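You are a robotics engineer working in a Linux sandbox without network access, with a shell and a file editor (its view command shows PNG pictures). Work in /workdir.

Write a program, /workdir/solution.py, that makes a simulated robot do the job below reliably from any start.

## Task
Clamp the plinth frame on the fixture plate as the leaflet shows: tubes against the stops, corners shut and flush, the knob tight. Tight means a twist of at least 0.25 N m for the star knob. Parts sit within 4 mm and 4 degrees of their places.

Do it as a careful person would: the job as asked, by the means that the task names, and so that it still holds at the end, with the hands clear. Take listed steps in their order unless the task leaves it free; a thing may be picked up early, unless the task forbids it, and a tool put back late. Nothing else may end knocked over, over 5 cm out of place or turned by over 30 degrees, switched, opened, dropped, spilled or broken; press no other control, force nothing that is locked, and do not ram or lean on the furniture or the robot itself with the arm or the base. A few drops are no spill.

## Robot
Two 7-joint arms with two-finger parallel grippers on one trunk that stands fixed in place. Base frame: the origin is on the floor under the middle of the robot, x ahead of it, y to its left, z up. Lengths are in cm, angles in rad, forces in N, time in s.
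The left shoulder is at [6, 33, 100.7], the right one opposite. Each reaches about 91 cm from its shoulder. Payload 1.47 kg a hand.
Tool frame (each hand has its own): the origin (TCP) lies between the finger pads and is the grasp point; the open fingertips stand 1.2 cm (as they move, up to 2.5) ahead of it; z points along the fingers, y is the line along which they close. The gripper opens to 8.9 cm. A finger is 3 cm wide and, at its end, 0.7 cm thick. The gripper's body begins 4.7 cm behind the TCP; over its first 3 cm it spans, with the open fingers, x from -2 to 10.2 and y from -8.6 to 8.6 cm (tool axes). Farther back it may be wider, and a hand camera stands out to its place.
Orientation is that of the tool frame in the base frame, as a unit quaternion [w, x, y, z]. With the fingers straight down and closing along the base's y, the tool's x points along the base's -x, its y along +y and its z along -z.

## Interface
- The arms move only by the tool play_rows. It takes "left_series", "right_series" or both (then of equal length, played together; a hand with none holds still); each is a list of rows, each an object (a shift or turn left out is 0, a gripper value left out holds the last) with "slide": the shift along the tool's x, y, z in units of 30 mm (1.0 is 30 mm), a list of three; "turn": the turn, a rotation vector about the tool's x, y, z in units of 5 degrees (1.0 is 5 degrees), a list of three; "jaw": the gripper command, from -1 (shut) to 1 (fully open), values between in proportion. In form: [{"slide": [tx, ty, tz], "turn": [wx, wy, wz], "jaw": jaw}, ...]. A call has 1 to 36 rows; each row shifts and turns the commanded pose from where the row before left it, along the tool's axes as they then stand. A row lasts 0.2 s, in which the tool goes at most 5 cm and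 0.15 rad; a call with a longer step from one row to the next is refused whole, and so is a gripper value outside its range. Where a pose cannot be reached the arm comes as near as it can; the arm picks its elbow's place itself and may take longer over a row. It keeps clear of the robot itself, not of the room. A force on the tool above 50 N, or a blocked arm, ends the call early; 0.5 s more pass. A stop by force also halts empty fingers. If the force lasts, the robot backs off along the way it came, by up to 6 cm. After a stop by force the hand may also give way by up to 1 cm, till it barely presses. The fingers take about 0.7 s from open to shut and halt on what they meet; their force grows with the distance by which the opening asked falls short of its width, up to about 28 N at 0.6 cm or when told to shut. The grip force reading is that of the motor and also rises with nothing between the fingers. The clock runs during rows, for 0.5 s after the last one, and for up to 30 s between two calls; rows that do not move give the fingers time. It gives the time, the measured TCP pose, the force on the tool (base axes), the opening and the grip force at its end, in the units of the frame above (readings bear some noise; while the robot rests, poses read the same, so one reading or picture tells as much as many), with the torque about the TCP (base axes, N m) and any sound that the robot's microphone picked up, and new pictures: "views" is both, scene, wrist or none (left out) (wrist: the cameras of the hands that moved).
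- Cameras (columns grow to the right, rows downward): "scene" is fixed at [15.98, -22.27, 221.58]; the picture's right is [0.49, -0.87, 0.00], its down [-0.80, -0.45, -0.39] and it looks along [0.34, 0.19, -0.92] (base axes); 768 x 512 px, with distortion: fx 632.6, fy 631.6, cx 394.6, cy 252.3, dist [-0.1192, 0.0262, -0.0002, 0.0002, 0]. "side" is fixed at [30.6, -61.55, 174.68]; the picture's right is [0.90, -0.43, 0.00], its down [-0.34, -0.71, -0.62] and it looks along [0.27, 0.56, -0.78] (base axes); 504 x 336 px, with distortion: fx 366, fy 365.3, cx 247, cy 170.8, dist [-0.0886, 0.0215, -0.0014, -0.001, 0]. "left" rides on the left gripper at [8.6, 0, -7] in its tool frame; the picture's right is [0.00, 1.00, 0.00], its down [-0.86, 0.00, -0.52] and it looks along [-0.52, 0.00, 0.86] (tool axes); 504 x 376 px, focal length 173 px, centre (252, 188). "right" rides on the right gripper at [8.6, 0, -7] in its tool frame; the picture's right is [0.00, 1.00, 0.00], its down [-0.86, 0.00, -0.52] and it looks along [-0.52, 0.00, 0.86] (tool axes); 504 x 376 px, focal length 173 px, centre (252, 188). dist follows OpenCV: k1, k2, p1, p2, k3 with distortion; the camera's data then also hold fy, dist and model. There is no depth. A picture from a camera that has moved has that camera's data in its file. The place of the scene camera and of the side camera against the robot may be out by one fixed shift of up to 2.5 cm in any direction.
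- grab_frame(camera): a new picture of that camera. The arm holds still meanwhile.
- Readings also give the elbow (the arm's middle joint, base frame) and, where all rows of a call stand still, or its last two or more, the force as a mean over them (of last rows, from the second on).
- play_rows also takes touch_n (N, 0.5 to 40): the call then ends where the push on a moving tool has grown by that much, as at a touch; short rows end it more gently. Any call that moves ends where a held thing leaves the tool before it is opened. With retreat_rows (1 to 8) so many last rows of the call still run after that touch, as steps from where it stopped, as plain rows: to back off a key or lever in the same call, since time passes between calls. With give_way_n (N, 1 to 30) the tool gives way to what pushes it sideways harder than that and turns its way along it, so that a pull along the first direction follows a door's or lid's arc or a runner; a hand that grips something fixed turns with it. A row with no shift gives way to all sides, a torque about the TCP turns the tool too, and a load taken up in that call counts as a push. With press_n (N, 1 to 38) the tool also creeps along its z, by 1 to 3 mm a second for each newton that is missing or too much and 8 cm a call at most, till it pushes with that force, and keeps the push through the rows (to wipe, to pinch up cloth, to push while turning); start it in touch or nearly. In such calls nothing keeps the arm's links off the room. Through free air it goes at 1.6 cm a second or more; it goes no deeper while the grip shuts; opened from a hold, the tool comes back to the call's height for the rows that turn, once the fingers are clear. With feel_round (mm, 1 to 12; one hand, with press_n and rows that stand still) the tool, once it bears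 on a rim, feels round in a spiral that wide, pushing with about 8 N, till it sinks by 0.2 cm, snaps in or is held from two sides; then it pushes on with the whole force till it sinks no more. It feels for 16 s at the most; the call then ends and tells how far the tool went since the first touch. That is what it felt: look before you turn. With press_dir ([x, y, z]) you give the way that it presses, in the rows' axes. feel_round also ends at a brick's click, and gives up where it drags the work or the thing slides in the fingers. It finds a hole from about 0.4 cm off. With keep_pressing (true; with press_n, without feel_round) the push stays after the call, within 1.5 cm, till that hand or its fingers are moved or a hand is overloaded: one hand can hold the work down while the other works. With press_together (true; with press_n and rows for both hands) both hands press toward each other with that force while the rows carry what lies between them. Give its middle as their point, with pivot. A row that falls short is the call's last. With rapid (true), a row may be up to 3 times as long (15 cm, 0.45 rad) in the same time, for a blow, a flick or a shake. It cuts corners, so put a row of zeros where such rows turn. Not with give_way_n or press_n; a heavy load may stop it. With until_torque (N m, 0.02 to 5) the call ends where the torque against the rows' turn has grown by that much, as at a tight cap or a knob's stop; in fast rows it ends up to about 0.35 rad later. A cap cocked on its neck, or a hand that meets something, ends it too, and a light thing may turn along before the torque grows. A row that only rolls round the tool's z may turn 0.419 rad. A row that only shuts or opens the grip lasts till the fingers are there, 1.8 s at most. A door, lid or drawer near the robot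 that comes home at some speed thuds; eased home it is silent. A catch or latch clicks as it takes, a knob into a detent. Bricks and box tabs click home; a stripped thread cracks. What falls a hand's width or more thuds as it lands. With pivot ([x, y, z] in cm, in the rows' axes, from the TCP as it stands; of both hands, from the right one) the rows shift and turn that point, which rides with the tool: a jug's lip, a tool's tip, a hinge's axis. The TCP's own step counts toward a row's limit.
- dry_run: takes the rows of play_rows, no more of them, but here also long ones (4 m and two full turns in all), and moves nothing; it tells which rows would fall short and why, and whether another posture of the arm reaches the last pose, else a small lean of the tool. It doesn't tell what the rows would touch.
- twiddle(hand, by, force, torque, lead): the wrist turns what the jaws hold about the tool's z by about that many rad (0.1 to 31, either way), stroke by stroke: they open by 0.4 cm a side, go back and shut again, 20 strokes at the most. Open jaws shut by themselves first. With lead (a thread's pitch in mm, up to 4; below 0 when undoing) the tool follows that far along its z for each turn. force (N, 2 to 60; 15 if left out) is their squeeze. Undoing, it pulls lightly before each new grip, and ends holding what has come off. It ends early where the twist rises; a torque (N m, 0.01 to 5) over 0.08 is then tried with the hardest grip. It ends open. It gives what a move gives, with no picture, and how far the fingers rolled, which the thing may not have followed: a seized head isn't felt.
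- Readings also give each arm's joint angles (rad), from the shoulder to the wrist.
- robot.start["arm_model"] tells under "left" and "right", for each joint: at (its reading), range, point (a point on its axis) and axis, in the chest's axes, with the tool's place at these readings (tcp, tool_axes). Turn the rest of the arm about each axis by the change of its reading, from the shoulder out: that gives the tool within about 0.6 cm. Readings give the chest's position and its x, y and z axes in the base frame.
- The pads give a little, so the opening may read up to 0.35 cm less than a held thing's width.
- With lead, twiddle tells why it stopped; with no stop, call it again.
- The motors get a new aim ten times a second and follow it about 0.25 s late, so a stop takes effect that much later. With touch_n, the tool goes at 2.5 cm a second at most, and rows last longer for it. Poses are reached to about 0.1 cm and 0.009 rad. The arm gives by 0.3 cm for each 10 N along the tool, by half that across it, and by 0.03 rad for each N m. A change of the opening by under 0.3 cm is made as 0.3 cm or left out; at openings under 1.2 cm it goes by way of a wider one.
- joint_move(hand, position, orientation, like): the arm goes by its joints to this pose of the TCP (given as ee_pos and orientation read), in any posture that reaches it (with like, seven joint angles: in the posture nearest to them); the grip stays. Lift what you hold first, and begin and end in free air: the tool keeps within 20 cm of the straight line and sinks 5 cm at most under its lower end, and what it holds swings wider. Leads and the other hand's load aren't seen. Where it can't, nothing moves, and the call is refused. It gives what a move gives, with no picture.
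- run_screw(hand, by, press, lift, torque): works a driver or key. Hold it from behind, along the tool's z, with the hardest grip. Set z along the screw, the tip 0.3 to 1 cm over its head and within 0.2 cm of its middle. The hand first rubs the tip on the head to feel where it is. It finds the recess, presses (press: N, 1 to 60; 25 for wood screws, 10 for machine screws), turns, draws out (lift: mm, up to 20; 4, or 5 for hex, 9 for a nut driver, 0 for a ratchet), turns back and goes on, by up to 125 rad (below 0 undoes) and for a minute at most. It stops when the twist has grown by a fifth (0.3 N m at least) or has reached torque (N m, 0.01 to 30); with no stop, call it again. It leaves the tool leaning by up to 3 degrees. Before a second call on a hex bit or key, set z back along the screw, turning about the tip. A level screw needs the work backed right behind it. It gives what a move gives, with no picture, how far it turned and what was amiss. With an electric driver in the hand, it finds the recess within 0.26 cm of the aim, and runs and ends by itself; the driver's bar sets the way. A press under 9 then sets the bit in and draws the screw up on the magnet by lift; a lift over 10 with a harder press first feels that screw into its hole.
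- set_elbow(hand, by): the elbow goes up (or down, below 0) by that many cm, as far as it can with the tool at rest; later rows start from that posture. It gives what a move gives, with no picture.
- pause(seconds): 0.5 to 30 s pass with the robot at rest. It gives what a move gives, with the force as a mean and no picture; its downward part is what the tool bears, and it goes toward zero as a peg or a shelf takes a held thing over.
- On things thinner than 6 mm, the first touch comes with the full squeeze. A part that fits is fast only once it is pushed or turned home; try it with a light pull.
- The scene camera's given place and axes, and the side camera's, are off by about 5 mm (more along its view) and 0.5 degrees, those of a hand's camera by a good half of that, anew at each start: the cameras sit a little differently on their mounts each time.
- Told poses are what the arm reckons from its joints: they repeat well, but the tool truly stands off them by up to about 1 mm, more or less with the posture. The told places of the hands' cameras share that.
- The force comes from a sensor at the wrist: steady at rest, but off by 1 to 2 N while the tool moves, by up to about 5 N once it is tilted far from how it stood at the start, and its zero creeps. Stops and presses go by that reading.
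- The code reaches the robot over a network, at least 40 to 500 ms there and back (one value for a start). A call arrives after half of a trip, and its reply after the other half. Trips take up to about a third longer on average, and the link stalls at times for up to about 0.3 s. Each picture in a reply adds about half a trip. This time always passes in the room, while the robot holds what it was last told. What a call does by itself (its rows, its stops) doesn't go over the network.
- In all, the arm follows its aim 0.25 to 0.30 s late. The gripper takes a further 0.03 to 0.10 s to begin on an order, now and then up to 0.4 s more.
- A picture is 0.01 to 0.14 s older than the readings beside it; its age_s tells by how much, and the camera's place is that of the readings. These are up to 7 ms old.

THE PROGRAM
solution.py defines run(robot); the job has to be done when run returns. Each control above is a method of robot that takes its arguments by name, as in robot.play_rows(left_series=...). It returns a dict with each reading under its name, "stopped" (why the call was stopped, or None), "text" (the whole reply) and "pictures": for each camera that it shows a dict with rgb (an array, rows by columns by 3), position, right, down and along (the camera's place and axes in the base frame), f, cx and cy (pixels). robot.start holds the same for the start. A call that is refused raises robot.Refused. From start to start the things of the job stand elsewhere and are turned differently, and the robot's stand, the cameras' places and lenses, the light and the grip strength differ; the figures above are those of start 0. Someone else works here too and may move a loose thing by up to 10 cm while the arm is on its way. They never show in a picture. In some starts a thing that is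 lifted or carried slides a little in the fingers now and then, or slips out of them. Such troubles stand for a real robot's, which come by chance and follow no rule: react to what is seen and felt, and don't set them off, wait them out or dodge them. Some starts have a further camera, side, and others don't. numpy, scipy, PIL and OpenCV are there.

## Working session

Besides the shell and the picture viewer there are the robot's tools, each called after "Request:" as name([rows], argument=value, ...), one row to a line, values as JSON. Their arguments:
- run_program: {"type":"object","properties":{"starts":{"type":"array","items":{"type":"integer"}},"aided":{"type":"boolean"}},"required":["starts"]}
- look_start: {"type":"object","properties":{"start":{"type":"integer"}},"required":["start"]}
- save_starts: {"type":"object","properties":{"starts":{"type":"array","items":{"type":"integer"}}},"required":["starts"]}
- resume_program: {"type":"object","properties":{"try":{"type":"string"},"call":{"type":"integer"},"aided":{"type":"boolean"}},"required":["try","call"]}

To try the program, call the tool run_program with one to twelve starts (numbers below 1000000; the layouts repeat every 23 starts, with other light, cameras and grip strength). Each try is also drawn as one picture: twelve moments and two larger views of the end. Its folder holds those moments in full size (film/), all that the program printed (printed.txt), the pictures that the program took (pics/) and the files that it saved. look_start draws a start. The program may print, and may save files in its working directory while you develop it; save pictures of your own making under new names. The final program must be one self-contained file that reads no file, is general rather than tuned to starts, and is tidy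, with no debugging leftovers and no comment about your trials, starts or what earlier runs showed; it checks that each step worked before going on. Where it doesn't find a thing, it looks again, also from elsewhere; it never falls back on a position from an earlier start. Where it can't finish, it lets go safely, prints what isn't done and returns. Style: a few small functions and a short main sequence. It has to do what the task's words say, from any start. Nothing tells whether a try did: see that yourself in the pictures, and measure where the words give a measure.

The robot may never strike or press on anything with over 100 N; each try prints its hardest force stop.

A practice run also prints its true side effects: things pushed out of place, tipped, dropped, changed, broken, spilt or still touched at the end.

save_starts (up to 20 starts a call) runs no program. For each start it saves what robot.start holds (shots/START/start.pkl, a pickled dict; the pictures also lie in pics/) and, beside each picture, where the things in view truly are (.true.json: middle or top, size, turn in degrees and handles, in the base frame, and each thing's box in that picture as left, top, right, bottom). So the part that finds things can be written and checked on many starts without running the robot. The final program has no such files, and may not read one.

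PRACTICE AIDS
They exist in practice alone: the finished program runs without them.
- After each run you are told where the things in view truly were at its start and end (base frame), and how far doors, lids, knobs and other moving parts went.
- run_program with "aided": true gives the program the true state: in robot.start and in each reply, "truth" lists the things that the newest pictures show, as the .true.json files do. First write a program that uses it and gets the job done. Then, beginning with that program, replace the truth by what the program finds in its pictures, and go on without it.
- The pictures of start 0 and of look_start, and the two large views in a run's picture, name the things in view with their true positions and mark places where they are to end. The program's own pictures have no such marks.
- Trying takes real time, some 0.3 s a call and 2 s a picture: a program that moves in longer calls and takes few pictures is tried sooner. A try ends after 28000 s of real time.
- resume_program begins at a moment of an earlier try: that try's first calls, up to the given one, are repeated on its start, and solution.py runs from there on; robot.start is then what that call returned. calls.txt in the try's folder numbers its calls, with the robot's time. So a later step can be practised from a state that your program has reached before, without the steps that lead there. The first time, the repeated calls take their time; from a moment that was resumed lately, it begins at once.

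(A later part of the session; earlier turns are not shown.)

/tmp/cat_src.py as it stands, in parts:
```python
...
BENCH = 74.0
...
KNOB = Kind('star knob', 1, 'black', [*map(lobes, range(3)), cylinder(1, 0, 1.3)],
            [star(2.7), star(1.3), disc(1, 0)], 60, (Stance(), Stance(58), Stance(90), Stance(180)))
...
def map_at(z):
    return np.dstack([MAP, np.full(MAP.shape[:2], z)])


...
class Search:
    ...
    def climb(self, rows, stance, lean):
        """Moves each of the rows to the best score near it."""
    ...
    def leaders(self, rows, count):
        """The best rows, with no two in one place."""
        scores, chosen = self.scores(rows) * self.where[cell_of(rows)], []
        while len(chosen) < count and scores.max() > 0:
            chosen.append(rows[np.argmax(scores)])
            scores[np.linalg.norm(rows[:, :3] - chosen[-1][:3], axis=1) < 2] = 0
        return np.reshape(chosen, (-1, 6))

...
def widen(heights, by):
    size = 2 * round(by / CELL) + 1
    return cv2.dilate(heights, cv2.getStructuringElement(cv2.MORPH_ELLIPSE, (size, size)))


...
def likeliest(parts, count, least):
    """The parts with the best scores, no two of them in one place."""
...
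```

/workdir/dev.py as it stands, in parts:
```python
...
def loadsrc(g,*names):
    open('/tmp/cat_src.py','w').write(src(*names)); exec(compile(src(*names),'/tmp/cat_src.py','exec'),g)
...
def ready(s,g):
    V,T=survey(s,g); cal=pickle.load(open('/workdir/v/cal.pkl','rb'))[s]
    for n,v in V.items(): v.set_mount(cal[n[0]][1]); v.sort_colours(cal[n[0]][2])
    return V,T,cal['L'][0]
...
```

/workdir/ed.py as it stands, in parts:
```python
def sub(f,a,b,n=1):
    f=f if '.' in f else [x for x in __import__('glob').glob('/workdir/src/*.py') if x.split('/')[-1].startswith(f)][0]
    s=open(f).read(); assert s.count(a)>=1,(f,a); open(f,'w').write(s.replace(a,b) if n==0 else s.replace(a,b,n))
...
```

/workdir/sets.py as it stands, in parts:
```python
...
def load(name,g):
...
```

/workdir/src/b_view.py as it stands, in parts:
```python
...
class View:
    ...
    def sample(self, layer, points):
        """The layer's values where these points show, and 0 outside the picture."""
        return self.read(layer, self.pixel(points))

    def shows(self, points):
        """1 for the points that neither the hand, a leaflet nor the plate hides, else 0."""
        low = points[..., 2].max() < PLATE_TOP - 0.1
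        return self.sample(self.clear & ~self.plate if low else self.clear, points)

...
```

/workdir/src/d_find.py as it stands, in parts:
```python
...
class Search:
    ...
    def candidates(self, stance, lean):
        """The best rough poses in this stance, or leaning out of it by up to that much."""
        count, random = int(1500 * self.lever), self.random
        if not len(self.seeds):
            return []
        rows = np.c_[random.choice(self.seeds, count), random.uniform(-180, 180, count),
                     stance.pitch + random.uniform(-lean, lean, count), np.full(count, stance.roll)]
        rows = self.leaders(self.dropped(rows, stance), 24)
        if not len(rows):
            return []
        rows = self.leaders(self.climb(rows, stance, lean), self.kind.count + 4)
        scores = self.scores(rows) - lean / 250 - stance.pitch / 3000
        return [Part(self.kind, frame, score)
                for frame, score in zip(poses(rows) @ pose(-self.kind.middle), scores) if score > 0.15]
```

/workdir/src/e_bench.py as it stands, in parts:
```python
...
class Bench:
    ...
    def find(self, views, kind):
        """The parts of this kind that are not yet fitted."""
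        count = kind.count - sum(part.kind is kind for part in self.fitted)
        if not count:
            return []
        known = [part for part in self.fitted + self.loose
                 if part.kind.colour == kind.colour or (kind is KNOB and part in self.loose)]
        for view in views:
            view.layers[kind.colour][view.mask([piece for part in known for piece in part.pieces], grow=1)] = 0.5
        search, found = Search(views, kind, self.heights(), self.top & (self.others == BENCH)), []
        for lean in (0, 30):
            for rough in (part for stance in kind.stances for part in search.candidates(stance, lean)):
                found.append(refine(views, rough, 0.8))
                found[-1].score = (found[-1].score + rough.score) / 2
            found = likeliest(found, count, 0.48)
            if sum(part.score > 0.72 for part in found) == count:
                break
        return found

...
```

```bash
cd /workdir; cat src/g_plan.py
```

```text
# ---------------------------------------------------------------- choosing grasps

SHOULDER = np.array([6.0, 33.0, 100.7])
FINGER_GAP = 0.6
REGRASP_COST = 2.0
DRAG_COST = 4.0
DETOUR_COST = 10.0
NO_WAY = 1e6


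@dataclass(eq=False)
class Grasp:
    pose: np.ndarray  # of the tool in the part's frame, as the fingers come down
    held: np.ndarray  # the same, once they have shut and turned the part straight
    width: float
    cost: float
    exact: bool       # good for fitting the part, and not just for shifting it

    @property
    def opening(self):
        return min(self.width + 2 * FINGER_GAP, FULL_OPENING)


def grasps(width, lowest, offsets, tilts, exact=True, turn=0, skews=(0,), frame=np.eye(4)):
    """Grasps across `width`, with the pads' lowest corner that far over the part's foot."""
    out = []
    for (offset, cost), tilt, skew in itertools.product(offsets.items(), tilts, skews):
        tip = (offset, 0, lowest + 1.6 * abs(np.sin(np.radians(tilt))))
        tool, held = [inv(frame) @ tool_pose(tip, heading, tilt) @ pose(-UP * fingertip(width))
                      for heading in (turn + skew, turn)]
        span = width / np.cos(np.radians(skew)) + 3 * abs(np.tan(np.radians(skew)))
        out.append(Grasp(tool, held, span, cost + abs(skew) / 15, exact))
    return out


TILTS = (-20, -10, 0, 10, 20, 30, 40, 50, 57)
LYING, ON_RIM, ON_EDGE = resting(STOP, 90), resting(KNOB, 90), resting(BAR, roll=90)
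GRASPS = {
    LONG: grasps(2, 0.3, {1.2: 0, 0: 0.3, 3.7: 5}, TILTS[1:5])
    + grasps(2, 0.3, {-1.5: 0.8, 2.5: 0.8, -3.7: 3}, TILTS[1:6], False),
    SHORT: grasps(2, 0.3, {-1.4: 0, -2.2: 0.5, 0: 0, 1.4: 0.3}, TILTS[1:6])
    + grasps(2, 0.3, {-1.4: 0, 0: 0}, TILTS[5:], False, skews=(-40, -20, 0, 20, 40))
    + grasps(2, 0.3, {-3.2: 2, 3.2: 2}, TILTS[2:6], False),
    BAR: grasps(2.5, 0.2, {0: 0, 1.2: 0.3, -1.2: 0.4, 2.4: 1.2, -2.4: 1.5, 4.4: 5}, TILTS[1:7])
    + grasps(2.5, 0.2, {0: 0, -2.8: 1, 2.8: 1}, TILTS[5:], False, skews=(-45, -25, 25, 45))
    + [grasp for turn in (0, 180) for grasp in
       grasps(1.2, 1.0, {0: 0, -2.5: 1, 2.5: 1}, TILTS[1:], False, turn, frame=ON_EDGE)],
    KNOB: grasps(3.7, 0.8, {0: 0}, [0], turn=30)
    + grasps(3.7, 0.8, {0: 0, 0.5: 0.6, -0.5: 0.6}, TILTS[:6], False, 30)
    + [grasp for turn in (0, 180) for grasp in
       grasps(4.2, 0.2, {0: 0}, (-50, -40, 0, 40, 50), False, turn, frame=ON_RIM)],
    STOP: grasps(2.5, 2.35, {0: 0, 0.45: 0.2, -0.45: 0.2}, TILTS[1:])
    + grasps(2.5, 0.25, {1: 0}, (-45, -40, -33), frame=LYING)
    + grasps(2.5, 0.25, {1: 0}, (33, 40, 45), turn=180, frame=LYING)
    + grasps(2.5, 0.25, {1: 0}, (-45, -40), False, 180, frame=LYING)
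    + [grasp for turn in (90, -90) for grasp in
       grasps(5, 0.25, {0: 1}, TILTS, False, turn, (-20, 0, 20), LYING)]
    + [grasp for turn in (0, 180) for grasp in
       grasps(2.5, 0.25, {1: 0}, TILTS[2:], False, turn, range(-36, 37, 12), LYING)],
}


def shell(near, far, step):
    """Points on the solid between two rectangles, each given as (x0, x1, y0, y1, z)."""
    sizes = [max(end[k + 1] - end[k] for end in (near, far)) for k in (0, 2)] + [far[4] - near[4]]
    u, v, w = np.meshgrid(*[np.linspace(0, 1, int(abs(size) / step) + 2) for size in sizes])
    skin = (u % 1 == 0) | (v % 1 == 0) | (w % 1 == 0)
    x0, x1, y0, y1, z = (np.array(near) + np.outer(w[skin], np.subtract(far, near))).T
    return np.stack([x0 + u[skin] * (x1 - x0), y0 + v[skin] * (y1 - y0), z], -1)


BODY = np.vstack([shell((-2.5, 3.5, -5.5, 5.5, -4.3), (-4.4, 4.4, -5.6, 5.6, -15), 1.3),
                  shell((-6.5, -3, -2.5, 2.5, -7.5), (-6.5, -3, -2.5, 2.5, -12.5), 1.0),
                  shell((7, 11.2, -1.9, 1.9, -5.8), (7, 11.2, -1.9, 1.9, -10), 1.0),
                  shell((4, 11, -2, 2, -10), (4, 7, -2, 2, -16), 1.5),
                  shell((-5.5, 5.5, -5.5, 5.5, -15), (-6.5, 6.5, -6.5, 6.5, -31), 2.5)])


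@functools.lru_cache
def finger_points(width, opening):
    """Points on the fingers and their links, all the way from `opening` to shut on `width`."""
    inner, outer, tip = width / 2 + 0.3, opening / 2, fingertip(width) + 0.1
    elbow_y, elbow_z = finger_elbow(opening)
    finger = np.vstack([
        shell((-1.6, 1.6, inner, outer + 0.75, tip), (-1.6, 1.6, inner, outer + 1.3, tip - 4.2), 0.5),
        shell((-1.7, 1.7, inner, outer + 2.2, tip - 4.0), (-1.7, 1.7, 1, elbow_y + 0.5, elbow_z + 0.4), 0.9)])
    return np.vstack([finger, finger * (1, -1, 1)])


def strain(side, tools):
    """What these tool poses cost an arm, in reach and in wrist posture."""
    shoulder, ahead = SHOULDER * (1, side, 1), tools[:, :3, 2]
    stretch = 0.0
    for lift in (0.0, np.maximum(TRAVEL_HEIGHT - tools[:, 2:3, 3], 0)):
        way = shoulder - (tools[:, :3, 3] + lift * UP - 24.7 * ahead)
        axial = np.sum(way * ahead, axis=1)
        radial = np.linalg.norm(way - axial[:, None] * ahead, axis=1)
        stretch = np.maximum(stretch, np.hypot(axial, radial - 7.6))
    way = tools[:, :2, 3] - shoulder[:2]
    heading = np.degrees(np.arctan2(tools[:, 0, 1], -tools[:, 1, 1]))
    tilt = np.degrees(np.arctan2(tools[:, 2, 0], -tools[:, 2, 2]))
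    twist = abs(heading - np.degrees(np.arctan2(way[:, 1], way[:, 0])))
    cost = (tilt / 30) ** 2 * np.where(tilt < 0, 1.5, 1) + (twist / 110) ** 2 + ramp(stretch, 60, 64.3)
    fit = (ahead[:, 2] < -0.4) & (twist < 140) & (stretch < 64.3)
    return np.where(fit, cost, NO_WAY)


def first(items):
    return items[0]


class Room:
    """The space that a hand has when it takes or sets down one part."""

    def __init__(self, bench, part):
        self.bench, self.part = bench, part
        heights = bench.heights(without=part)
        self.near = {gap: widen(heights, gap) for gap in (0.0, 0.25, 0.5, 1.0, 2.0)}
        self.edge = widen(1.0 - bench.top, 2.0) > 0

    def cost(self, tool, width, opening):
        body, fingers = apply(tool, BODY), apply(tool, finger_points(width, opening))
        if (body[:, 2] < self.near[1.0][cell_of(body)]).any():
            return NO_WAY
        cells = cell_of(fingers)
        return sum(cost for gap, cost in ((0.25, NO_WAY), (0.5, 1.5), (1.0, 0.7))
                   if (fingers[:, 2] < self.near[gap][cells]).any())

    def crowding(self, frame, gap):
        """How many cells under the part, were it to lie so, come that near to anything else."""
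        part = Part(self.part.kind, frame)
        return ((self.near[gap] > part.foot + 0.1) | self.edge)[footprint(part)].sum()

    def holds(self, hand, frame, clearance=None):
        """For each grasp: what it costs to take the part that lies so, and the pose that is grasped.

        With a clearance, the same for setting it down, which begins that far off.
        """
        kind, out = self.part.kind, []
        turns = np.array([frame @ pose(yaw=yaw) for yaw in np.arange(0, 360, kind.period)])
        for grasp in GRASPS[kind]:
            tools = turns @ (grasp.pose if clearance is None else grasp.held)
            costs, best = strain(hand.side, tools) + NO_WAY * (abs(tools[:, 2, 1]) > 0.03), (NO_WAY, None)
            for k in np.argsort(costs):
                if costs[k] < best[0]:
                    tight = self.cost(tools[k], grasp.width, grasp.opening)
                    if np.any(clearance):
                        tight = max(tight, self.cost(shifted(tools[k], clearance), grasp.width, grasp.opening))
                    if tight < NO_WAY and clearance is None and not np.allclose(grasp.pose, grasp.held):
                        tight += self.crowding(tools[k] @ inv(grasp.held), 0.25) / 4
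                    best = min(best, (costs[k] + tight, turns[k]), key=first)
            out.append((best[0] + self.bench.failed[hand, grasp], best[1]))
        return out

    def resting_places(self):
        """Free places in front of the plate, where either hand can take the part anew."""
        kind = self.part.kind
        stances = [(resting(kind), [0] if kind.is_round else range(0, 180, 45))]
        if abs(self.part.pose[2, 2] - 1) > 0.2 and kind in (STOP, KNOB, BAR):
            stances.append(({STOP: LYING, KNOB: ON_RIM, BAR: ON_EDGE}[kind], range(0, 360, 45)))
        places = apply(self.bench.plate.pose, corners((-16, -19, -22), (0, -8, 8, -16, 16, -24, 24), [0]))
        for frame, turns in stances:
            for turn in turns:
                spots = (pose((x, y, BENCH), turn) @ frame for x, y, _ in places)
                yield from itertools.islice((spot for spot in spots if not self.crowding(spot, 2.0)), 2)

    def slides(self):
        """Shifts that take the part into the open without meeting anything, and how it then lies."""
        part = self.part
        topples, yaws = part.kind is BAR and abs(part.pose[2, 1]) > 0.9, range(0, 360, 30)
        if topples:
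            yaws = yaw_of(part.pose) + np.array([-90, 90])
        if part.kind is STOP and not part.leaning:
            yaws = [yaw for yaw in yaws if abs(pose(yaw=yaw)[:3, 0] @ part.pose[:3, 2]) > 0.9]
        for yaw, length in itertools.product(yaws, (3, 6, 10, 15, 22, 30)):
            shift = apply(pose(yaw=yaw), (length, 0, 0))
            end = pose((*(part.middle + shift)[:2], part.foot), yaw + 90) if topples else shifted(part.pose, shift)
            if self.near[0.0][cell_of(part.middle + shift)] > part.foot - 0.2 and not self.crowding(end, 1.0):
                crowd = [self.crowding(shifted(part.pose, shift * share), 0.25) for share in np.arange(5) / 4]
                if crowd == sorted(crowd, reverse=True):
                    yield shift, end

    def presses(self, hand):
        """The best tool poses with the shut fingertips on the part's top, with their costs."""
        part = self.part
        x, y, _ = part.kind.top.max(axis=0)
        offsets = np.unique(corners(np.linspace(-1, 1, 5) * max(x - 2, 0) / 1.2,
                                    np.array([0, -1, 1]) * (y - 0.4) * part.upright,
                                    np.array([0, -1, 1]) * (part.kind is STOP)), axis=0)
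        centre = (*part.pieces[0].mean(axis=0)[:2], np.vstack(part.pieces)[:, 2].max())
        rows = np.array([(*offset, *angles) for offset in offsets
                         for angles in itertools.product(range(-90, 91, 15), TILTS[2:], (0, -20, 20))])
        spots = centre + rows[:, :3] @ part.pose[:3, :3].T
        corner = np.c_[np.sign(rows[:, 4:]) * (1.5, -0.5), np.outer(np.ones(len(rows)), (-fingertip(0), 0, 0, 0))]
        tools = poses(np.c_[spots, rows[:, 3:] * (1, -1, 1) + (0, 0, 180)]) @ poses(corner)
        costs = strain(hand.side, tools) + abs(rows) @ (0.3, 1.5, 1.5, 0, 0, 0.15)
        options = ((costs[k] + self.cost(tools[k], 0, 0), tools[k]) for k in np.argsort(costs) if costs[k] < NO_WAY)
        return sorted(itertools.islice((option for option in options if option[0] < NO_WAY), 30), key=first)


@dataclass
class Move:
    """One move of a part by one hand. Without a grasp's width it is a drag along the bench."""
    cost: float
    hand: Hand = None
    grasp: Grasp = None
    start: np.ndarray = None
    end: np.ndarray = None
    final: bool = False


def cheapest(moves):
    return min(moves, key=lambda move: move.cost, default=Move(NO_WAY))


def best_carry(kind, takes, sets, final):
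    return cheapest(Move(take[0] + put[0] + grasp.cost, hand, grasp, take[1], put[1], final)
                    for hand in takes for grasp, take, put in zip(GRASPS[kind], takes[hand], sets[hand])
                    if grasp.exact or not final)


def best_drag(room, hand, shift, presses):
    start = room.part.pose
    for cost, tool in presses:
        way = np.array([shifted(tool, shift * share) for share in (0.3, 0.6, 1.0)])
        if max(strain(hand.side, way)) + max(room.cost(there, 0, 0) for there in way) < NO_WAY:
            grasp = Grasp(inv(start) @ tool, inv(start) @ tool, 0.0, 0.0, False)
            return Move(cost / 2 + np.linalg.norm(shift) / 10, hand, grasp, start, shifted(start, shift))
    return Move(NO_WAY)


def plan(bench, hands, part, step, its_turn=True):
    """The first move of the cheapest way to the step's place, with the cost of that whole way."""
    room, kind = Room(bench, part), part.kind

    def holds(frame, clearance=None):
        return {hand: room.holds(hand, frame, clearance) for hand in hands}

    def onward(frame):
        there = holds(frame)
        return min(best_carry(kind, there, sets, True).cost,
                   best_carry(kind, there, rests, False).cost + DETOUR_COST,
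                   best_carry(kind, there, there, False).cost / 2 + DETOUR_COST * (3 - frame[2, 2]))

    takes, sets = holds(part.pose), holds(bench.plate.pose @ step.place, step.clearance)
    rests, moves = holds(next(room.resting_places(), part.pose), 0), []
    if not bench.under_plate(part) and best_carry(kind, takes, takes, False).cost < NO_WAY:
        if its_turn and not part.leaning:
            moves.append(best_carry(kind, takes, sets, True))
        for spot in room.resting_places() if cheapest(moves).cost > REGRASP_COST + 2 else ():
            moves.append(best_carry(kind, takes, holds(spot, 0), False))
            moves[-1].cost += REGRASP_COST + (moves[-1].cost < NO_WAY and onward(spot))
    if cheapest(moves).cost > DRAG_COST + 4 and not (kind is STOP and abs(part.pose[2, 2]) > 0.9):
        presses = {hand: room.presses(hand) for hand in hands}
        for shift, end in room.slides():
            moves.append(cheapest(best_drag(room, hand, shift, presses[hand]) for hand in hands))
            moves[-1].cost += DRAG_COST + DETOUR_COST * part.astray + (moves[-1].cost < NO_WAY and onward(end))
    return cheapest(moves)


def plan_mend(bench, hands, part, step):
    """The move that slides a part from nearly its place into it.

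    A tube is taken a little away from its stops, lest the fingers shut it into them.
    """
    goal = bench.plate.pose @ step.place
    aside = -0.3 * bench.plate.pose[:3, :3] @ step.push
    room, start = Room(bench, part), shifted(goal, (part.pose - goal)[:3, 3] + aside)
    takes = {hand: room.holds(hand, start) for hand in hands}
    move = best_carry(part.kind, takes, takes, True)
    if move.cost < NO_WAY:
        move.end = shifted(move.start, (goal - start)[:3, 3])
    return move
```

```bash
cd /workdir; cat src/h_job.py; cat log.py mk.py
```

```text
# ---------------------------------------------------------------- the leaflet's steps

@dataclass(frozen=True, eq=False)
class Step:
    name: str
    kind: Kind
    place: np.ndarray             # in the plate's frame
    push: tuple = (0, 0, 0)       # the way in which a tube goes home against the stops
    clearance: tuple = (0, 0, 0)  # how far off its place a tube is first set down

    def error(self, seen):
        """How far the ends of a part, as seen in the plate's frame, are from their places."""
        reach = self.kind.top[:, 0].max() * (self.kind.period == 180)
        ends = [(reach, 0, 0), (-reach, 0, 0)]
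        return np.linalg.norm(apply(seen.pose, ends) - apply(self.place, ends), axis=1).max()


# A short tube pushed against the back tube would lever that round its stop. So the short
# tubes are laid a hair short, and the front tube shuts all four corners in one push.
STEPS = [
    Step('back right stop', STOP, pose((7.5, -7.5, -2))),
    Step('back left stop', STOP, pose((7.5, 7.5, -2))),
    Step('left stop', STOP, pose((2.5, 12.5, -2))),
    Step('right stop', STOP, pose((2.5, -12.5, -2))),
    Step('back tube', LONG, pose((5.25, 0, 0), 90), (1, 0, 0), (-0.6, 0, 0)),
    Step('left tube', SHORT, pose((0, 10.25, 0)), (0, 1, 0), (-0.5, -0.5, 0)),
    Step('right tube', SHORT, pose((0, -10.25, 0)), (0, -1, 0), (-0.5, 0.5, 0)),
    Step('front tube', LONG, pose((-5.05, 0, 0), 90), (1, 0, 0), (-0.8, 0, 0)),
    Step('clamp bar', BAR, pose((0, 0, 2))),
    Step('star knob', KNOB, pose((0, 0, 3.2))),
]
NEARLY_THERE = 1.3
THREAD_LENGTH = 0.85
THREAD_PITCH_MM = 1.5
SIDE_STIFFNESS = 17.0
TIGHT = 0.4
ASKEW = (0, 25, -25)
MOST_TROUBLES = 14
MOST_MOVES = 30


# ---------------------------------------------------------------- looking round

def sweep(hand, askew=0):
    """Pictures of this hand's half of the bench."""
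    stations = [(45, 30, 20), (64, 30, 22), (79, 32, 31), (62, 5, 31), (46, 10, 20)]
    hand.grip(FULL_OPENING)
    return [hand.look_from((x, 6 + hand.side * (y + askew / 6), 103), -hand.side * askew * (x < 70), tilt)
            for x, y, tilt in stations]


def get_bearings(hand):
    """Finds the plate, and corrects the hand's camera by it; gives the pictures taken."""
    hand.unfold()
    for askew in ASKEW:
        views = sweep(hand, askew)
        hand.wood = wood_colour(views)
        for view in views:
            view.sort_colours(hand.wood)
        plate = find_plate(views)
        if plate is None:
            continue
        close = [hand.look_from(apply(plate, (-1.5, 0, 19)), -85 * hand.side),
                 hand.look_from(apply(plate, (4, 10 * hand.side, 20)), 40 * hand.side, 0)]
        hand.plate, hand.mount, misfit = calibrate(views[3:] + close, plate)
        if misfit < 0.05:
            for view in views:
                view.set_mount(hand.mount)
            hand.rest()
            return views
    raise Trouble('the fixture plate was not found')


def survey(bench, hands):
    """Looks over the plate and the whole bench again, each time from other places."""
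    bench.surveys += 1
    views = []
    for hand in hands:
        hand.rest()
    for hand in hands:
        views += sweep(hand, ASKEW[bench.surveys % 3])
        if hand is hands[0]:
            inspect(bench, hand, len(bench.placed) + 1)
        hand.rest()
    bench.take_stock(views)


def seen_in_place(view, plate, steps):
    """The parts of these steps in the plate's frame, up to the first that is not nearly in its place."""
    plate = register(view, plate, [Part(step.kind, plate @ step.place) for step in steps])
    for step in steps:
        seen = refine([view], Part(step.kind, plate @ step.place), 0.6)
        seen.pose = inv(plate) @ seen.pose
        if seen.score < (0.62 if any(step.push) else 0.35) or step.error(seen) > NEARLY_THERE:
            return
        yield step, seen


def inspect(bench, hand, count):
    """Looks down on the plate, twice if need be, and notes how far the first steps are done."""
    hand.travel(shifted(hand.aim, UP * max(TRAVEL_HEIGHT - hand.aim[2, 3], 0)))
    hand.grip(FULL_OPENING)
    bench.placed = {}
    for place, heading in (((-7, 0, 23), 0), ((-2, 3 * hand.side, 23), -40 * hand.side)):
        if len(bench.placed) < count:
            view = bench.screen(hand.look_from(apply(hand.plate, place), heading))
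            bench.placed = max(bench.placed, dict(seen_in_place(view, hand.plate, STEPS[:count])), key=len)


# ---------------------------------------------------------------- handling a part

def approach(bench, move, part):
    """Brings the hand over the part, looking as it comes; gives the tool pose at which to take it."""
    hand, tool = move.hand, move.start @ move.grasp.pose
    hand.grip(move.grasp.opening if move.grasp.width else 0)
    hand.travel(shifted(tool, 4 * UP - 3 * tool[:3, 2]))
    seen = sight(bench, hand, part)
    tool = seen.pose @ inv(part.pose) @ tool
    hand.go(shifted(tool, 3.2 * UP))
    sight(bench, hand, seen)
    return tool


def sight(bench, hand, part):
    """The part as the hand's camera has it now, unless the fingers hide it."""
    view = bench.screen(hand.look())
    if view.shows(apply(part.pose, probes(part.kind)[2])).mean() < 0.25:
        return part
    seen = refine([view], part, 0.5)
    if seen.score < 0.45:
        raise Trouble(f'the {part.kind.name} is no longer where it was')
    return seen


def pick_up(hand, tool, part, grasp):
    """Comes down around the part, and shuts the fingers a little at a time."""
    if hand.move(tool, stride=0.5, touch_n=7):
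        raise Trouble(f'the fingers met something on the way to the {part.kind.name}')
    hand.grip(*np.arange(hand.opening - 0.35, max(grasp.width - 0.5, 1.2), -0.35), 0)
    if hand.opening < min(grasp.width - 0.5, 1.5):
        raise Trouble(f'the fingers missed the {part.kind.name}')


def take(bench, move, part):
    pick_up(move.hand, approach(bench, move, part), part, move.grasp)
    move.hand.load = part, move
    bench.loose.remove(part)
    move.hand.go(shifted(move.hand.aim, 3 * UP), stride=1)


def let_go(hand):
    hand.grip(hand.opening + 2 * FINGER_GAP)
    hand.load = None
    hand.go(shifted(hand.aim, 5 * UP), stride=1.5)


def drag(bench, move, part):
    hand, shift = move.hand, move.end[:3, 3] - move.start[:3, 3]
    hand.go(shifted(approach(bench, move, part), 0.8 * UP), stride=1.5)
    if not hand.touch(-2 * UP, 0.2, 3):
        raise Trouble(f'the fingers missed the {part.kind.name}')
    hand.play([{}] * 3, **hand.pressing(7))
    hand.move(shifted(hand.aim, shift), stride=0.7, **hand.pressing(7))
    hand.go(shifted(hand.pose, 3 * UP), stride=1)


def set_down(hand, tool):
    hand.travel(shifted(tool, 3 * UP))
    hand.touch(-4.5 * UP, 0.15)
    let_go(hand)


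def set_aside(bench, move, part):
    take(bench, move, part)
    set_down(move.hand, move.end @ move.grasp.held)


def put_away(bench, hand):
    """Sets down on the bench whatever the hand still holds, and opens it."""
    if hand.load and hand.opening > 0.5:
        part, move = hand.load
        room, k = Room(bench, part), GRASPS[part.kind].index(move.grasp)
        spots = [room.holds(hand, spot, 0)[k] for spot in room.resting_places()]
        _, spot = min([(NO_WAY - 1, move.start)] + spots, key=first)
        set_down(hand, spot @ move.grasp.held)
    elif hand.reply[f'{hand.name}_finger_force'] > 8 and hand.opening > 0.5:
        let_go(hand)
    hand.load = None


# ---------------------------------------------------------------- putting a part in its place

def thread(hand, step, tool):
    """Lowers a stop's pin into its hole, or the bar's hole over the stud."""
    depth = 2 if step.kind is STOP else STUD_HEIGHT - 2

    def height():
        return hand.pose[2, 3] - tool[2, 3]

    hand.touch(-(height() + 0.3) * UP, 0.2, 6)
    if height() > depth - 0.7:
        hand.play([{}] * 3, feel_round=5, **hand.pressing(12))
    if depth - 0.7 >= height() > 0.3:
        hand.play([{}] * 6, give_way_n=2, **hand.pressing(8))
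    if height() > 0.8:
        raise Trouble(f'the {step.name} did not go home')


def push_home(hand, step, tool):
    """Slides a tube against what stops it, leaving no strain in the grip."""
    way, free = hand.plate[:3, :3] @ step.push, hand.force
    sideways = step.kind is SHORT
    hand.touch(way * (way @ (tool - hand.aim)[:3, 3] + (0.25 if sideways else 0.45)), 0.05)
    if sideways:
        hand.go(shifted(hand.aim, -way * max((free - hand.force) @ way - 0.5, 0) / SIDE_STIFFNESS))


def lay_tube(hand, step, tool):
    hand.touch((tool[2, 3] - hand.aim[2, 3] - 0.6) * UP, 0.15)
    if hand.pose[2, 3] > tool[2, 3] + 0.8:
        raise Trouble(f'the {step.name} came down on something')
    push_home(hand, step, tool)


def twiddle(hand, by, torque):
    """Screws the knob down, or up; gives the reason if that ended early."""
    lead = THREAD_PITCH_MM * np.sign(by)
    return hand.note(hand.robot.twiddle(hand=hand.name, by=by, force=15, torque=torque, lead=lead))


def tighten(bench, hand, tool):
    start, hand.load = hand.pose[2, 3], None
    stopped = next(filter(None, (twiddle(hand, 15, TIGHT) for _ in range(5))), '')
    down = hand.pose[2, 3] < max(start - THREAD_LENGTH / 2, tool[2, 3] + 0.3)
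    bench.tight = down and 'torque asked for' in stopped
    hand.go(shifted(hand.aim, 10 * UP))
    hand.unfold()


def loosen(bench, hand):
    bench.tight = False
    twiddle(hand, -4, 3 * TIGHT)
    hand.go(shifted(hand.aim, 10 * UP))
    hand.unfold()


def start_knob(hand, tool):
    """Sets the knob on the stud's end."""
    hand.touch((tool[2, 3] - hand.aim[2, 3]) * UP, 0.1, 5)
    if hand.pose[2, 3] > tool[2, 3] + THREAD_LENGTH + 0.7:
        raise Trouble('the knob did not find the stud')
    hand.play([{}] * 3, feel_round=5, **hand.pressing(8))
    hand.play([{}] * 4, give_way_n=2, **hand.pressing(4))


def fit(bench, move, part, step):
    hand = move.hand
    tool = hand.plate @ inv(bench.plate.pose) @ move.end @ move.grasp.held
    over = shifted(tool, hand.plate[:3, :3] @ step.clearance)
    take(bench, move, part)
    hand.travel(shifted(over, 5 * UP))
    hand.go(shifted(over, 3.1 * UP), stride=1)
    if step.kind is KNOB:
        start_knob(hand, tool)
        tighten(bench, hand, tool)
    else:
        (lay_tube if any(step.push) else thread)(hand, step, tool)
        let_go(hand)


def mend(bench, move, part, step):
    """Takes hold of a part that is nearly in its place, and slides or turns it the rest of the way."""
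    hand = move.hand
    tool = hand.plate @ inv(bench.plate.pose) @ move.end @ move.grasp.held
    there = shifted(tool, (move.start - move.end)[:3, 3])
    bench.mended[step] += 1
    hand.grip(move.grasp.opening + 0.3 * any(step.push))
    hand.travel(shifted(there, 3.5 * UP))
    pick_up(hand, there, part, move.grasp)
    if step.kind is KNOB:
        return loosen(bench, hand) if bench.tight else tighten(bench, hand, tool)
    way = hand.plate[:3, :3] @ step.push
    shift = (tool - there)[:3, 3]
    hand.touch(shift - way * (way @ shift + 0.15 * (step.kind is SHORT)), 0.05, 2.5)
    (push_home if any(step.push) else thread)(hand, step, tool)
    let_go(hand)


# ---------------------------------------------------------------- the job

def out_of_place(bench):
    """The steps whose parts are on the plate but not quite right."""
    def tolerance(step):
        fresh = any(step.push) and step is STEPS[len(bench.placed) - 1]
        return min((0.12 if fresh else 0.25) + 0.03 * bench.mended[step], 0.38)

    return [step for step, seen in bench.placed.items() if step.kind is not KNOB and step.error(seen) > tolerance(step)]


def undone(bench):
    """The steps that are still to be done or mended, in their order."""
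    off = out_of_place(bench)
    return [step for step in STEPS if step not in bench.placed or step in off or (step.kind is KNOB and not bench.tight)]


def choose(bench, hands):
    """The next move, with the part and the step that it is for. Parts that lie astray come first."""
    if bench.tight and len(bench.placed) < len(STEPS):
        raise Trouble('the clamped parts do not all show')
    step = STEPS[-1] if bench.tight else undone(bench)[0]
    strays = sorted((part for part in bench.loose if part.astray), key=lambda part: -part.middle[2])
    for part in strays:
        own = next(own for own in STEPS[len(bench.placed):] if own.kind is part.kind)
        move = plan(bench, hands, part, own, own is step and len(strays) == 1)
        if move.cost < NO_WAY:
            return move, part, own
    if step in bench.placed:
        part = Part(step.kind, bench.plate.pose @ bench.placed[step].pose)
        move = plan_mend(bench, hands, part, step)
        if move.cost < NO_WAY or len(bench.placed) == len(STEPS):
            return move, part, step
        bench.loose.append(bench.fitted[-1])
        bench.placed.popitem()
        return choose(bench, hands)
    options = [(plan(bench, hands, part, step), part, step) for part in bench.loose if part.kind is step.kind]
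    if not options:
        raise Trouble(f'no {step.kind.name} was found')
    return min(options, key=lambda option: option[0].cost)


def advance(bench, hands):
    """Makes one move toward the job's end, and checks what came of it."""
    move, part, step = choose(bench, hands)
    if move.cost >= NO_WAY:
        raise Trouble(f'the {part.kind.name} cannot be reached')
    for hand in hands:
        if hand is not move.hand or hand.twisted():
            hand.rest()
    bench.failed[move.hand, move.grasp] += 1
    if move.final:
        count = max(len(bench.placed), STEPS.index(step) + 1)
        (mend if step in bench.placed else fit)(bench, move, part, step)
        inspect(bench, move.hand, count)
        if len(bench.placed) < count:
            raise Trouble(f'the {STEPS[len(bench.placed)].name} is not in its place')
    else:
        (set_aside if move.grasp.width else drag)(bench, move, part)
        survey(bench, hands)
    bench.failed[move.hand, move.grasp] -= 1


def work(bench, hands):
    """Goes on till nothing is undone, and takes stock anew after each trouble."""
    for troubles in range(MOST_TROUBLES):
        try:
            if troubles or not bench.all_found():
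                for hand in hands:
                    put_away(bench, hand)
                survey(bench, hands)
            for _ in range(MOST_MOVES):
                if not undone(bench):
                    return
                advance(bench, hands)
        except Trouble as trouble:
            print(f'Looking again, since {trouble}.')


def run(robot):
    hands = [Hand(robot, 'left'), Hand(robot, 'right')]
    try:
        views = [view for hand in hands for view in get_bearings(hand)]
    except Trouble as trouble:
        return print(f'Nothing is done, since {trouble}.')
    bench = Bench(hands[0].plate)
    bench.take_stock(views)
    work(bench, hands)
    for hand in hands:
        with contextlib.suppress(Trouble):
            put_away(bench, hand)
            hand.rest()
    left = ', '.join(step.name for step in undone(bench))
    return print(f'Not done: {left}.' if left else 'The frame is clamped.')


# ================= development logging (not part of the program)
import pickle,sys,time,traceback
np.set_printoptions(suppress=True,precision=2,linewidth=200)
_N=[0]; _T=[None]; _H={}
def _callers():
    out=[]; f=sys._getframe(2)
    while f and f.f_code.co_name!='run':
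        n=f.f_code.co_name
        if not n.startswith(('_','<')) and n not in ('play','move','advance','note','look','work'): out.append(n)
        f=f.f_back
    return '.'.join(out[::-1])
_note=Hand.note
def _n(self,reply):
    r=_note(self,reply); _N[0]+=1
    c=_callers()
    if r or 'out of reach' in reply['text'] or not any(k in c for k in ('sweep','look_from','rest')):
        print(f"  [{reply['time_s']:.0f}] {self.name[0]} {c} {self.pose[:3,3]} {angles_of(self.pose).round(1)} F{self.force.round(1)} w{self.opening}"+''.join(' '+l[:200] for l in reply['text'].split('\n') if 'out of reach' in l or 'sound' in l or 'heard' in l)+(' STOP '+('touch' if 'changed by as much as was asked' in r else r.split('hand): ')[-1].split('; the commanded')[0][:110]) if r else ''))
    extra=[l for l in reply['text'].split('\n') if not l.startswith(('left_','right_','chest','time','stopped','left joints','right joints','left hand out','right hand out','stops so far'))]
    if extra and _N[0]>2: print('      TEXT',extra)
    return r
Hand.note=_n
def _look(self):
    rep=self.robot.grab_frame(camera=self.name); pic=rep['pictures'][self.name]; _T[0]=rep.get('truth')
    view=View(pic,self.pose,self.opening,self.mount)
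    if self.wood is not None: view.sort_colours(self.wood)
    c=_callers(); _H['n']=_H.get('n',0)+1; n=f"{_H['n']:03d}_{self.name[0]}_{c.replace('.look_from','')}"
    m=_H.get('move'); exp=None
    if m is not None and m.grasp is not None: exp=(_H['part'].kind.name,m.grasp.held,_H['part'].pose)
    pickle.dump(dict(pic=dict(pic,rgb=cv2.imencode('.png',pic['rgb'][...,::-1])[1]),placed=_H.get('placed'),truth=_T[0],tool=self.pose,opening=self.opening,mount=self.mount,wood=self.wood,plate=self.plate,exp=exp,fitted=_H.get('fitted')),open(n+'.pkl','wb'))
    if _T[0] and exp and self.reply[self.name+'_finger_force']>10 and self.opening>1:
        ts=[t for t in _T[0] if t['name']==exp[0]]
        if ts:
            t=min(ts,key=lambda t:np.linalg.norm(np.array(t['centre'])-self.pose[:3,3]))
            e=apply(self.pose@inv(exp[1]),_H['part'].kind.middle)
            print('  INHAND',n,exp[0],'off(tool axes)',(np.array(t['centre'])-e)@self.pose[:3,:3],'yaw',t['yaw'],'tilt',t['tilt'])
    return view
Hand.look=_look
def _truth(kind,frame):
    ts=[t for t in _T[0] or [] if t['name']==kind.name]
    if not ts: return ''
    c=apply(frame,kind.middle); t=min(ts,key=lambda t:np.linalg.norm(np.array(t['centre'])-c))
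    yaw=wrap(yaw_of(frame)-t['yaw']-90*(kind is BAR),kind.period) if kind is not STOP else 0
    return f"err {c-t['centre']} {yaw:.1f} tilt {t['tilt']}"
_refine=refine
def refine(views,part,*a,**k):
    r=_refine(views,part,*a,**k); c=sys._getframe(1).f_code.co_name
    if c=='seen_in_place' and r.score<(.7 if part.kind.colour=='steel' else .45): print(f'  LOWSCORE {part.kind.name} {r.score:.2f}')
    if c in ('sight',): print(f'  SEEN {c} {part.kind.name} score {r.score:.2f} moved {apart(r.pose,part.pose):.2f}',_truth(part.kind,r.pose))
    return r
_inspect=inspect
def inspect(bench,hand,count):
    steps=STEPS[:count]; r=_inspect(bench,hand,count); _H['placed']=len(bench.placed)
    print('  ERRS',' '.join(f'{s.error(p):.2f}/{p.score:.2f}' for s,p in bench.placed.items()))
    for s,p in bench.placed.items():
        if s is steps[-1] or s.error(p)>0.24 or (len(steps)==10 and any(s.push)): print(f'  INSPECT {s.name} score {p.score:.2f} error {s.error(p):.2f} off {(p.pose-s.place)[:2,3]} {wrap(yaw_of(p.pose)-yaw_of(s.place),180):.1f} |',_truth(s.kind,pose((61.5,round(hand.plate[1,3]),78))@p.pose))
    return r
def _wrap(name):
    f=globals()[name]
    def _g(bench,move,part,*a):
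        _H['move']=move; _H['part']=part; _H['fitted']=len(bench.placed)
        t=move.start@move.grasp.pose
        print(f'== {name} {part.kind.name} {a[0].name if a else ""} cost {move.cost:.1f} {move.hand.name} at {t[:3,3].round(1)} {angles_of(t).round()} w{move.grasp.width:.1f}')
        return f(bench,move,part,*a)
    globals()[name]=_g
for _k in ('drag','set_aside','fit','mend'): _wrap(_k)
_stock=Bench.take_stock
def _ts(self,views):
    _stock(self,views); print('STOCK',' | '.join(f'{p.kind.name} {p.pose[:3,3].round(1)} {p.score:.2f}' for p in self.leaflets+self.racks+self.loose))
Bench.take_stock=_ts
_run=run
def run(robot):
    import contextlib
    with open('log.txt','w') as f, contextlib.redirect_stdout(f):
        try: _run(robot)
        except Exception: traceback.print_exc(file=f)
    L=open('log.txt').read().split('\n')
    print('\n'.join([l[:200] for l in L if l.startswith(('Looking','REFUSED','Traceback','Not done','The frame','Nothing')) or 'Error' in l][:14]))
from dev import *
import sys
open('/workdir/solution.py','w').write(src()+('' if 'clean' in sys.argv else open('/workdir/log.py').read())+''.join(open(f'/workdir/{a}').read() for a in sys.argv[1:] if a.endswith('.py')))
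```

```bash
cd /workdir; cat t_knob.py; echo ------; cat t_knob2.py; echo -----; cat t_knob3.py; echo ----; cat sets.py; echo ----; cat par.sh; echo ---; cat drops.py; echo ---; cat resume.py; echo ---; cat rep.py; cat dev.py; cat ed.py
```

```text
from sets import *
import sys
loadsrc(globals(),*'abcde'); exec(open('src/h_job.py').read().split('NEARLY_THERE')[0])
ALL=[]; _l=likeliest
def likeliest(parts,count,least):
    parts=list(parts); ALL.extend(parts); return _l(parts,count,least)
def scene(name):
    r=load(name,globals())
    if r is None: return
    views,T,plate=r; b=Bench(plate); b.placed,T=placed_of(T,plate,globals()); ALL.clear()
    k=[t for t in T if t['name']=='star knob']
    if not k: return
    k=k[0]; lay=int(name[1:]) if name[0]=='L' else int(name.split('/')[1].split(':')[0])%23
    F=pickle.load(open('v/det/L%d.pkl'%lay,'rb')); b.leaflets=[Part(LEAFLET,p[1]) for p in F['fix'] if p[0]=='leaflet']
    b.others=-widen(-widen(F['clutter'],3),3); b.clutter=b.others
    b.top=bench_top([b.screen(v) for v in views]); b.loose=[truth_part(t,globals()) for t in T if t['name'] in NAMES[1:4] and t['tilt']<2]
    b.find(views,KNOB); c=np.array(k['centre'])
    near=[p for p in ALL if np.linalg.norm((p.middle-c)[:2])<2.5]; far=[p for p in ALL if p not in near]
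    n=max(near,key=lambda p:p.score,default=None); f=max(far,key=lambda p:p.score,default=None); tl=lambda p:np.degrees(np.arccos(np.clip(p.pose[2,2],-1,1)))
    o=[p.score for p in near if abs(tl(p)-k['tilt'])>20]
    print(name,'%.2f %.2f %.2f %.0f %.0f %.2f'%((n.score,f.score if f else 0,np.linalg.norm((n.middle-c)[:2]),tl(n),k['tilt'],max(o,default=0)) if n else (0,f.score if f else 0,9,0,k['tilt'],0)),c.tolist(),f.middle.round().tolist() if f else '',flush=True)
for n in sys.argv[1:]: scene(n)
------
import numpy as np
R=[l.split(None,7) for f in 'ab' for l in open(f'/tmp/{f}.txt')]; A=np.array([[float(x) for x in r[1:7]] for r in R])
bad=(A[:,0]<=A[:,1])|(A[:,2]>.5)|(abs(A[:,3]-A[:,4])>15)
print(len(A),'bad',bad.sum(),'true pct',np.percentile(A[~bad,0],[0,5,25,50]),'false pct',np.percentile(A[:,1],[50,90,100]),'margin to wrong stance',np.percentile((A[:,0]-A[:,5])[~bad],[5,25,50]).round(2))
for r,b,a in sorted(zip(R,bad,A.tolist())):
    if b or a[0]<.62: print(' '.join(r).strip().replace(', ',','))
-----
import sys; sys.path.insert(0,'/workdir'); names_=sys.argv[1:]; sys.argv=sys.argv[:1]
exec(open('t_knob.py').read())
_r=refine
def refine(views,rough,span):
    p=_r(views,rough,span); G.append((rough.score,p.score,p.middle,np.degrees(np.arccos(np.clip(p.pose[2,2],-1,1))))); return p
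for n in names_:
    G=[]; t0=time.time(); scene(n); print(round(time.time()-t0),' | '.join('%.2f %.2f %s %.0f'%(a,b,str(c.round().astype(int).tolist()).replace(' ',''),d) for a,b,c,d in sorted(G,key=lambda g:-g[0]-g[1])[:7]))
----
"""all scenes as (name, views, truth, plate)"""
from scenes import *
NAMES=('locating stop','long tube','short tube','clamp bar','star knob')
def names(which):
    out=[]
    if 'L' in which: out+=[f'L{s}' for s in range(23)]
    if 'I' in which: out+=['I'+d[5:].replace('_start','/') for d in sorted(glob.glob('runs/0[1-9]*_*')) if int(d[5:8])>=14 and len(glob.glob(d+'/*get_bearings.sweep.pkl'))==10]
    if 'S' in which: out+=[n for n,_ in scenes('runs/0[1-9]*_*') if int(n[:3]) not in range(17,22) and int(n[:3])>=15]
    return out
def load(name,g):
    if name[0]=='L':
        V,T,plate=ready(int(name[1:]),g); return [V[a+str(i)] for a in 'LR' for i in range(4)],T,plate
    if name[0]=='I':
        d='runs/'+name[1:].replace('/','_start'); fs=sorted(glob.glob(d+'/*get_bearings.sweep.pkl')); cal={}
        for f in sorted(glob.glob(d+'/*.pkl')):
            h=os.path.basename(f)[4]
            if 'bearings' not in f and h not in cal: cal[h]=pickle.load(open(f,'rb'))
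        V,D=zip(*[loadview(f,g) for f in fs])
        if len(cal)<2: return None
        for v,f in zip(V,fs): c=cal[os.path.basename(f)[4]]; v.set_mount(c['mount']); v.sort_colours(c['wood'])
        return list(V),truths(D),cal['l']['plate']
    fs=dict(scenes('runs/'+name.split(':')[0].replace('/','_start')))[name]
    V,D=zip(*[loadview(f,g) for f in fs]); return list(V),truths(D),D[0]['plate']
def placed_of(T,plate,g):
    """prefix of steps done by the truth; the remaining true parts"""
    T=[t for t in T if t['name'] in NAMES]; placed={}
    for st in g['STEPS']:
        c=g['apply'](plate@st.place,st.kind.middle)
        ts=[t for t in T if t['name']==st.kind.name and np.linalg.norm(np.array(t['centre'])-c)<1.0 and (t['tilt']<15 or st.push!=(0,0,0) and min(t['tilt']%90,-t['tilt']%90)<4)]
        if not ts: break
        T.remove(ts[0]); placed[st]=g['Part'](st.kind,g['shifted'](st.place,g['inv'](plate)[:3,:3]@(np.array(ts[0]['centre'])-c)))
    return placed,T
----
#!/bin/bash
# par.sh script WHICH : runs script on all scenes in two halves
cd /workdir; export OMP_NUM_THREADS=1 OPENBLAS_NUM_THREADS=1
python3 -c "
from sets import *
n=names('$2'); print(' '.join(n[0::2])); print(' '.join(n[1::2]))" > /tmp/halves.txt
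python3 $1 $(sed -n 1p /tmp/halves.txt) > /tmp/a.txt 2>&1 &
python3 $1 $(sed -n 2p /tmp/halves.txt) > /tmp/b.txt 2>&1
wait
---


# ================= development: collects scenes with dropped parts
import random
def _drop(bench,move,part,step,rng):
    hand=move.hand
    tool=move.end@move.grasp.held
    take(bench,move,part)
    def over(frame,farthest=np.inf):
        x,_,z=frame[:3,3]; return shifted(frame,(min(farthest-x,0),0,max(TRAVEL_HEIGHT-z,0)))
    end=shifted(tool,5*UP); poses=[hand.aim]
    for g in (over(hand.aim),over(hand.aim,TRAVEL_REACH),over(end,TRAVEL_REACH),over(end),end): poses+=between(poses[-1],g,3.5)
    rows=rows_along(poses); k=rng.randrange(2,len(rows)); rows=rows[:k+3]
    rows[k]['jaw']=float(2*(hand.opening+1.5)/FULL_OPENING-1)
    hand.play(rows+[{}]*5); hand.load=None
    print('DROPPED',part.kind.name,poses[k][:3,3])
def work(bench,hands):
    rng=random.Random(float(bench.plate.pose[0,3])); seen=[]; upto=rng.choice([0,2,3,4,5,6,7,8,9,9]); n=0
    for it in range(30):
        try:
            if len(bench.placed)<upto and it<upto+6 and not n:
                advance(bench,hands); continue
            opts=[]
            for part in bench.loose:
                step=rng.choice([s for s in STEPS if s.kind is part.kind and s not in bench.placed])
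                opts.append((rng.random()+seen.count(part.kind)*0.5,part,step))
            for _,part,step in sorted(opts,key=first):
                move=plan(bench,hands,part,bench.plate.pose@step.place,step.clearance)
                if move.final: break
            else: return
            for hand in hands:
                if hand is not move.hand or hand.twisted(): hand.rest()
            _H['move']=None; _drop(bench,move,part,step,rng); seen.append(part.kind); n+=1
            if n%2==0:
                print('SURVEY',_H['n']+1); survey(bench,hands,(0,25,-25)[n//2%3])
            if n==8: return
        except Trouble as t:
            print('TROUBLE',t)
            for hand in hands: put_away(bench,hand)
            print('SURVEY',_H['n']+1); survey(bench,hands,0)
    if n%2: print('SURVEY',_H['n']+1); survey(bench,hands,0)
---


# ================= development: goes on from a moment of an earlier try
_Bench=Bench
_work=work
def _gb(hand,_f=get_bearings):
    _H.setdefault('hands',[]).append(hand); return _f(hand)
get_bearings=_gb
def Bench(plate):
    b=_Bench(plate); h=_H['hands'][0]; inspect(b,h,10); h.rest(); return b
---
import sys,glob,re
for d in sorted(glob.glob(f'runs/{sys.argv[1]}_*')):
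    L=open(d+'/log.txt').read().split('\n'); out=[]
    for l in L:
        if l.startswith('=='):
            w=l.split(); out.append({'fit':'','mend':'m','drag':'D','set_aside':'A'}[w[1]]+{'locating':'o','long':'L','short':'s','clamp':'b','star':'k'}[w[2]])
        if l.startswith('Looking'): out.append('['+l[25:85]+']')
        if l.startswith(('Traceback','Not done')): out.append(l[:80])
    F=max((abs(float(x)),l) for l in L if ' F[' in l for x in l.split(' F[')[1].split(']')[0].split())
    print(d[5:],' '.join(out),'| Fmax',F[0],F[1].split()[2] if F[0]>20 else '')
import glob,pickle,json,numpy as np,cv2,time
np.set_printoptions(suppress=True,precision=2,linewidth=200)
def src(*names):
    return ''.join(open(f).read() for f in sorted(glob.glob('/workdir/src/*.py')) if not names or f.split('/')[-1][0] in names)
def loadsrc(g,*names):
    open('/tmp/cat_src.py','w').write(src(*names)); exec(compile(src(*names),'/tmp/cat_src.py','exec'),g)
def survey(s,g):
    d=glob.glob(f'/workdir/runs/00[78]_start{s}')[0]; V={}; T={}
    for a in 'LR':
        for i in range(6):
            pic,truth,p,R=pickle.load(open(f'{d}/{a}{i}.pkl','rb'))
            tool=np.eye(4); tool[:3,:3]=R; tool[:3,3]=p
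            V[f'{a}{i}']=g['View'](pic,tool,8.87,np.zeros(6))
            for t in truth: T[(t['name'],tuple(t['centre']))]=t
    return V,list(T.values())
def ready(s,g):
    V,T=survey(s,g); cal=pickle.load(open('/workdir/v/cal.pkl','rb'))[s]
    for n,v in V.items(): v.set_mount(cal[n[0]][1]); v.sort_colours(cal[n[0]][2])
    return V,T,cal['L'][0]
def truth_part(t,g):
    K={k.name:k for k in (g['LONG'],g['SHORT'],g['BAR'],g['STOP'],g['KNOB'])}; K['square stop rack']=g['RACK']; K['leaflet']=g['LEAFLET']
    k=K.get(t['name']); pose=g['pose']
    if k is None: return None
    c=np.array(t['centre'],float); y=t['yaw']
    if k is g['LEAFLET']: return g['Part'](k,pose((c[0],c[1],74),y+90)@pose((-9.65,0,0)))
    if k is g['BAR']: y+=90
    return g['Part'](k,pose(c,y,t['tilt'] if t['tilt']>60 else 0)@pose(-k.middle))
def sub(f,a,b,n=1):
    f=f if '.' in f else [x for x in __import__('glob').glob('/workdir/src/*.py') if x.split('/')[-1].startswith(f)][0]
    s=open(f).read(); assert s.count(a)>=1,(f,a); open(f,'w').write(s.replace(a,b) if n==0 else s.replace(a,b,n))
def cut(f,a,b,new):
    """replaces from the start of a up to (not including) b; b=None: to the end"""
    f=f if '.' in f else [x for x in __import__('glob').glob('/workdir/src/*.py') if x.split('/')[-1].startswith(f)][0]
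    s=open(f).read(); i=s.index(a); j=len(s) if b is None else s.index(b,i+1); open(f,'w').write(s[:i]+new+s[j:])
```

```bash
cd /workdir; export OMP_NUM_THREADS=1 OPENBLAS_NUM_THREADS=1; python3 - <<'E'
from ed import *
sub('d_find',"self.leaders(self.climb(rows, stance, lean), self.kind.count + 4)","self.leaders(self.climb(rows, stance, lean), 8)")
sub('e_bench',"found = likeliest(found, count, 0.48)","found = likeliest(found, count, 0.55 if kind is KNOB else 0.48)")
E
time python3 t_knob3.py 016/23:049 016/23:064 L9 2>&1 | cut -c1-400
```

```text
016/23:049 0.62 0.48 0.05 180 180 0.00 [53.0, 0.1, 79.3] [54.0, 53.0, 75.0]
19 0.47 0.77 [53,0,79] 180 | 0.54 0.43 [54,53,75] 180 | 0.56 0.29 [66,24,76] 58 | 0.42 0.42 [54,53,75] 179 | 0.41 0.39 [54,52,76] 115 | 0.47 0.32 [54,53,76] 90 | 0.49 0.27 [54,53,75] 0
016/23:064 0.61 0.47 0.08 180 180 0.44 [53.0, 0.1, 79.3] [53.0, 53.0, 76.0]
19 0.48 0.75 [53,0,79] 180 | 0.38 0.61 [53,0,80] 171 | 0.59 0.35 [53,53,76] 58 | 0.52 0.39 [53,53,75] 0 | 0.43 0.47 [97,-37,76] 90 | 0.51 0.37 [54,53,75] 180 | 0.47 0.40 [54,-1,80] 58
L9 0.80 0.45 0.03 0 0 0.69 [53.8, -24.7, 75.3] [53.0, 53.0, 76.0]
9 0.74 0.86 [54,-25,75] 0 | 0.73 0.65 [54,-25,76] 58 | 0.68 0.54 [54,-25,76] 90 | 0.67 0.46 [54,-25,75] 180 | 0.56 0.35 [53,53,76] 58 | 0.53 0.33 [54,52,75] 0 | 0.49 0.33 [54,53,75] 180
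real	0m46.520s
user	0m45.739s
sys	0m0.474s
```

```bash
cd /workdir; export OMP_NUM_THREADS=1 OPENBLAS_NUM_THREADS=1; cat > x_oth.py <<'E'
from sets import *
loadsrc(globals(),*'abcde')
ims=[]
for lay in (0,4,9,13):
    F=pickle.load(open('v/det/L%d.pkl'%lay,'rb')); o=-widen(-widen(F['clutter'],3),3)
    V,T,plate=ready(lay,globals())
    views=[V[a+str(i)] for a in 'LR' for i in range(4)]
    pts=map_at(BENCH+1); tot=0; w=1e-6
    for v in views:
        s=v.shows(pts)*(20/np.linalg.norm(pts-v.place,axis=-1))**6; tot=tot+v.sample(v.rgb,pts)*s[...,None]; w=w+s
    im=np.uint8(tot/w[...,None]); cs,_=cv2.findContours(np.uint8(o>BENCH),cv2.RETR_LIST,cv2.CHAIN_APPROX_NONE); cv2.drawContours(im,cs,-1,(255,0,0),1)
    ims.append(im[::-1,::-1])
cv2.imwrite('v/c.png',np.vstack([np.hstack(ims[:2]),np.hstack(ims[2:])])[...,::-1])
E
python3 x_oth.py
```

```text
(no output)
```

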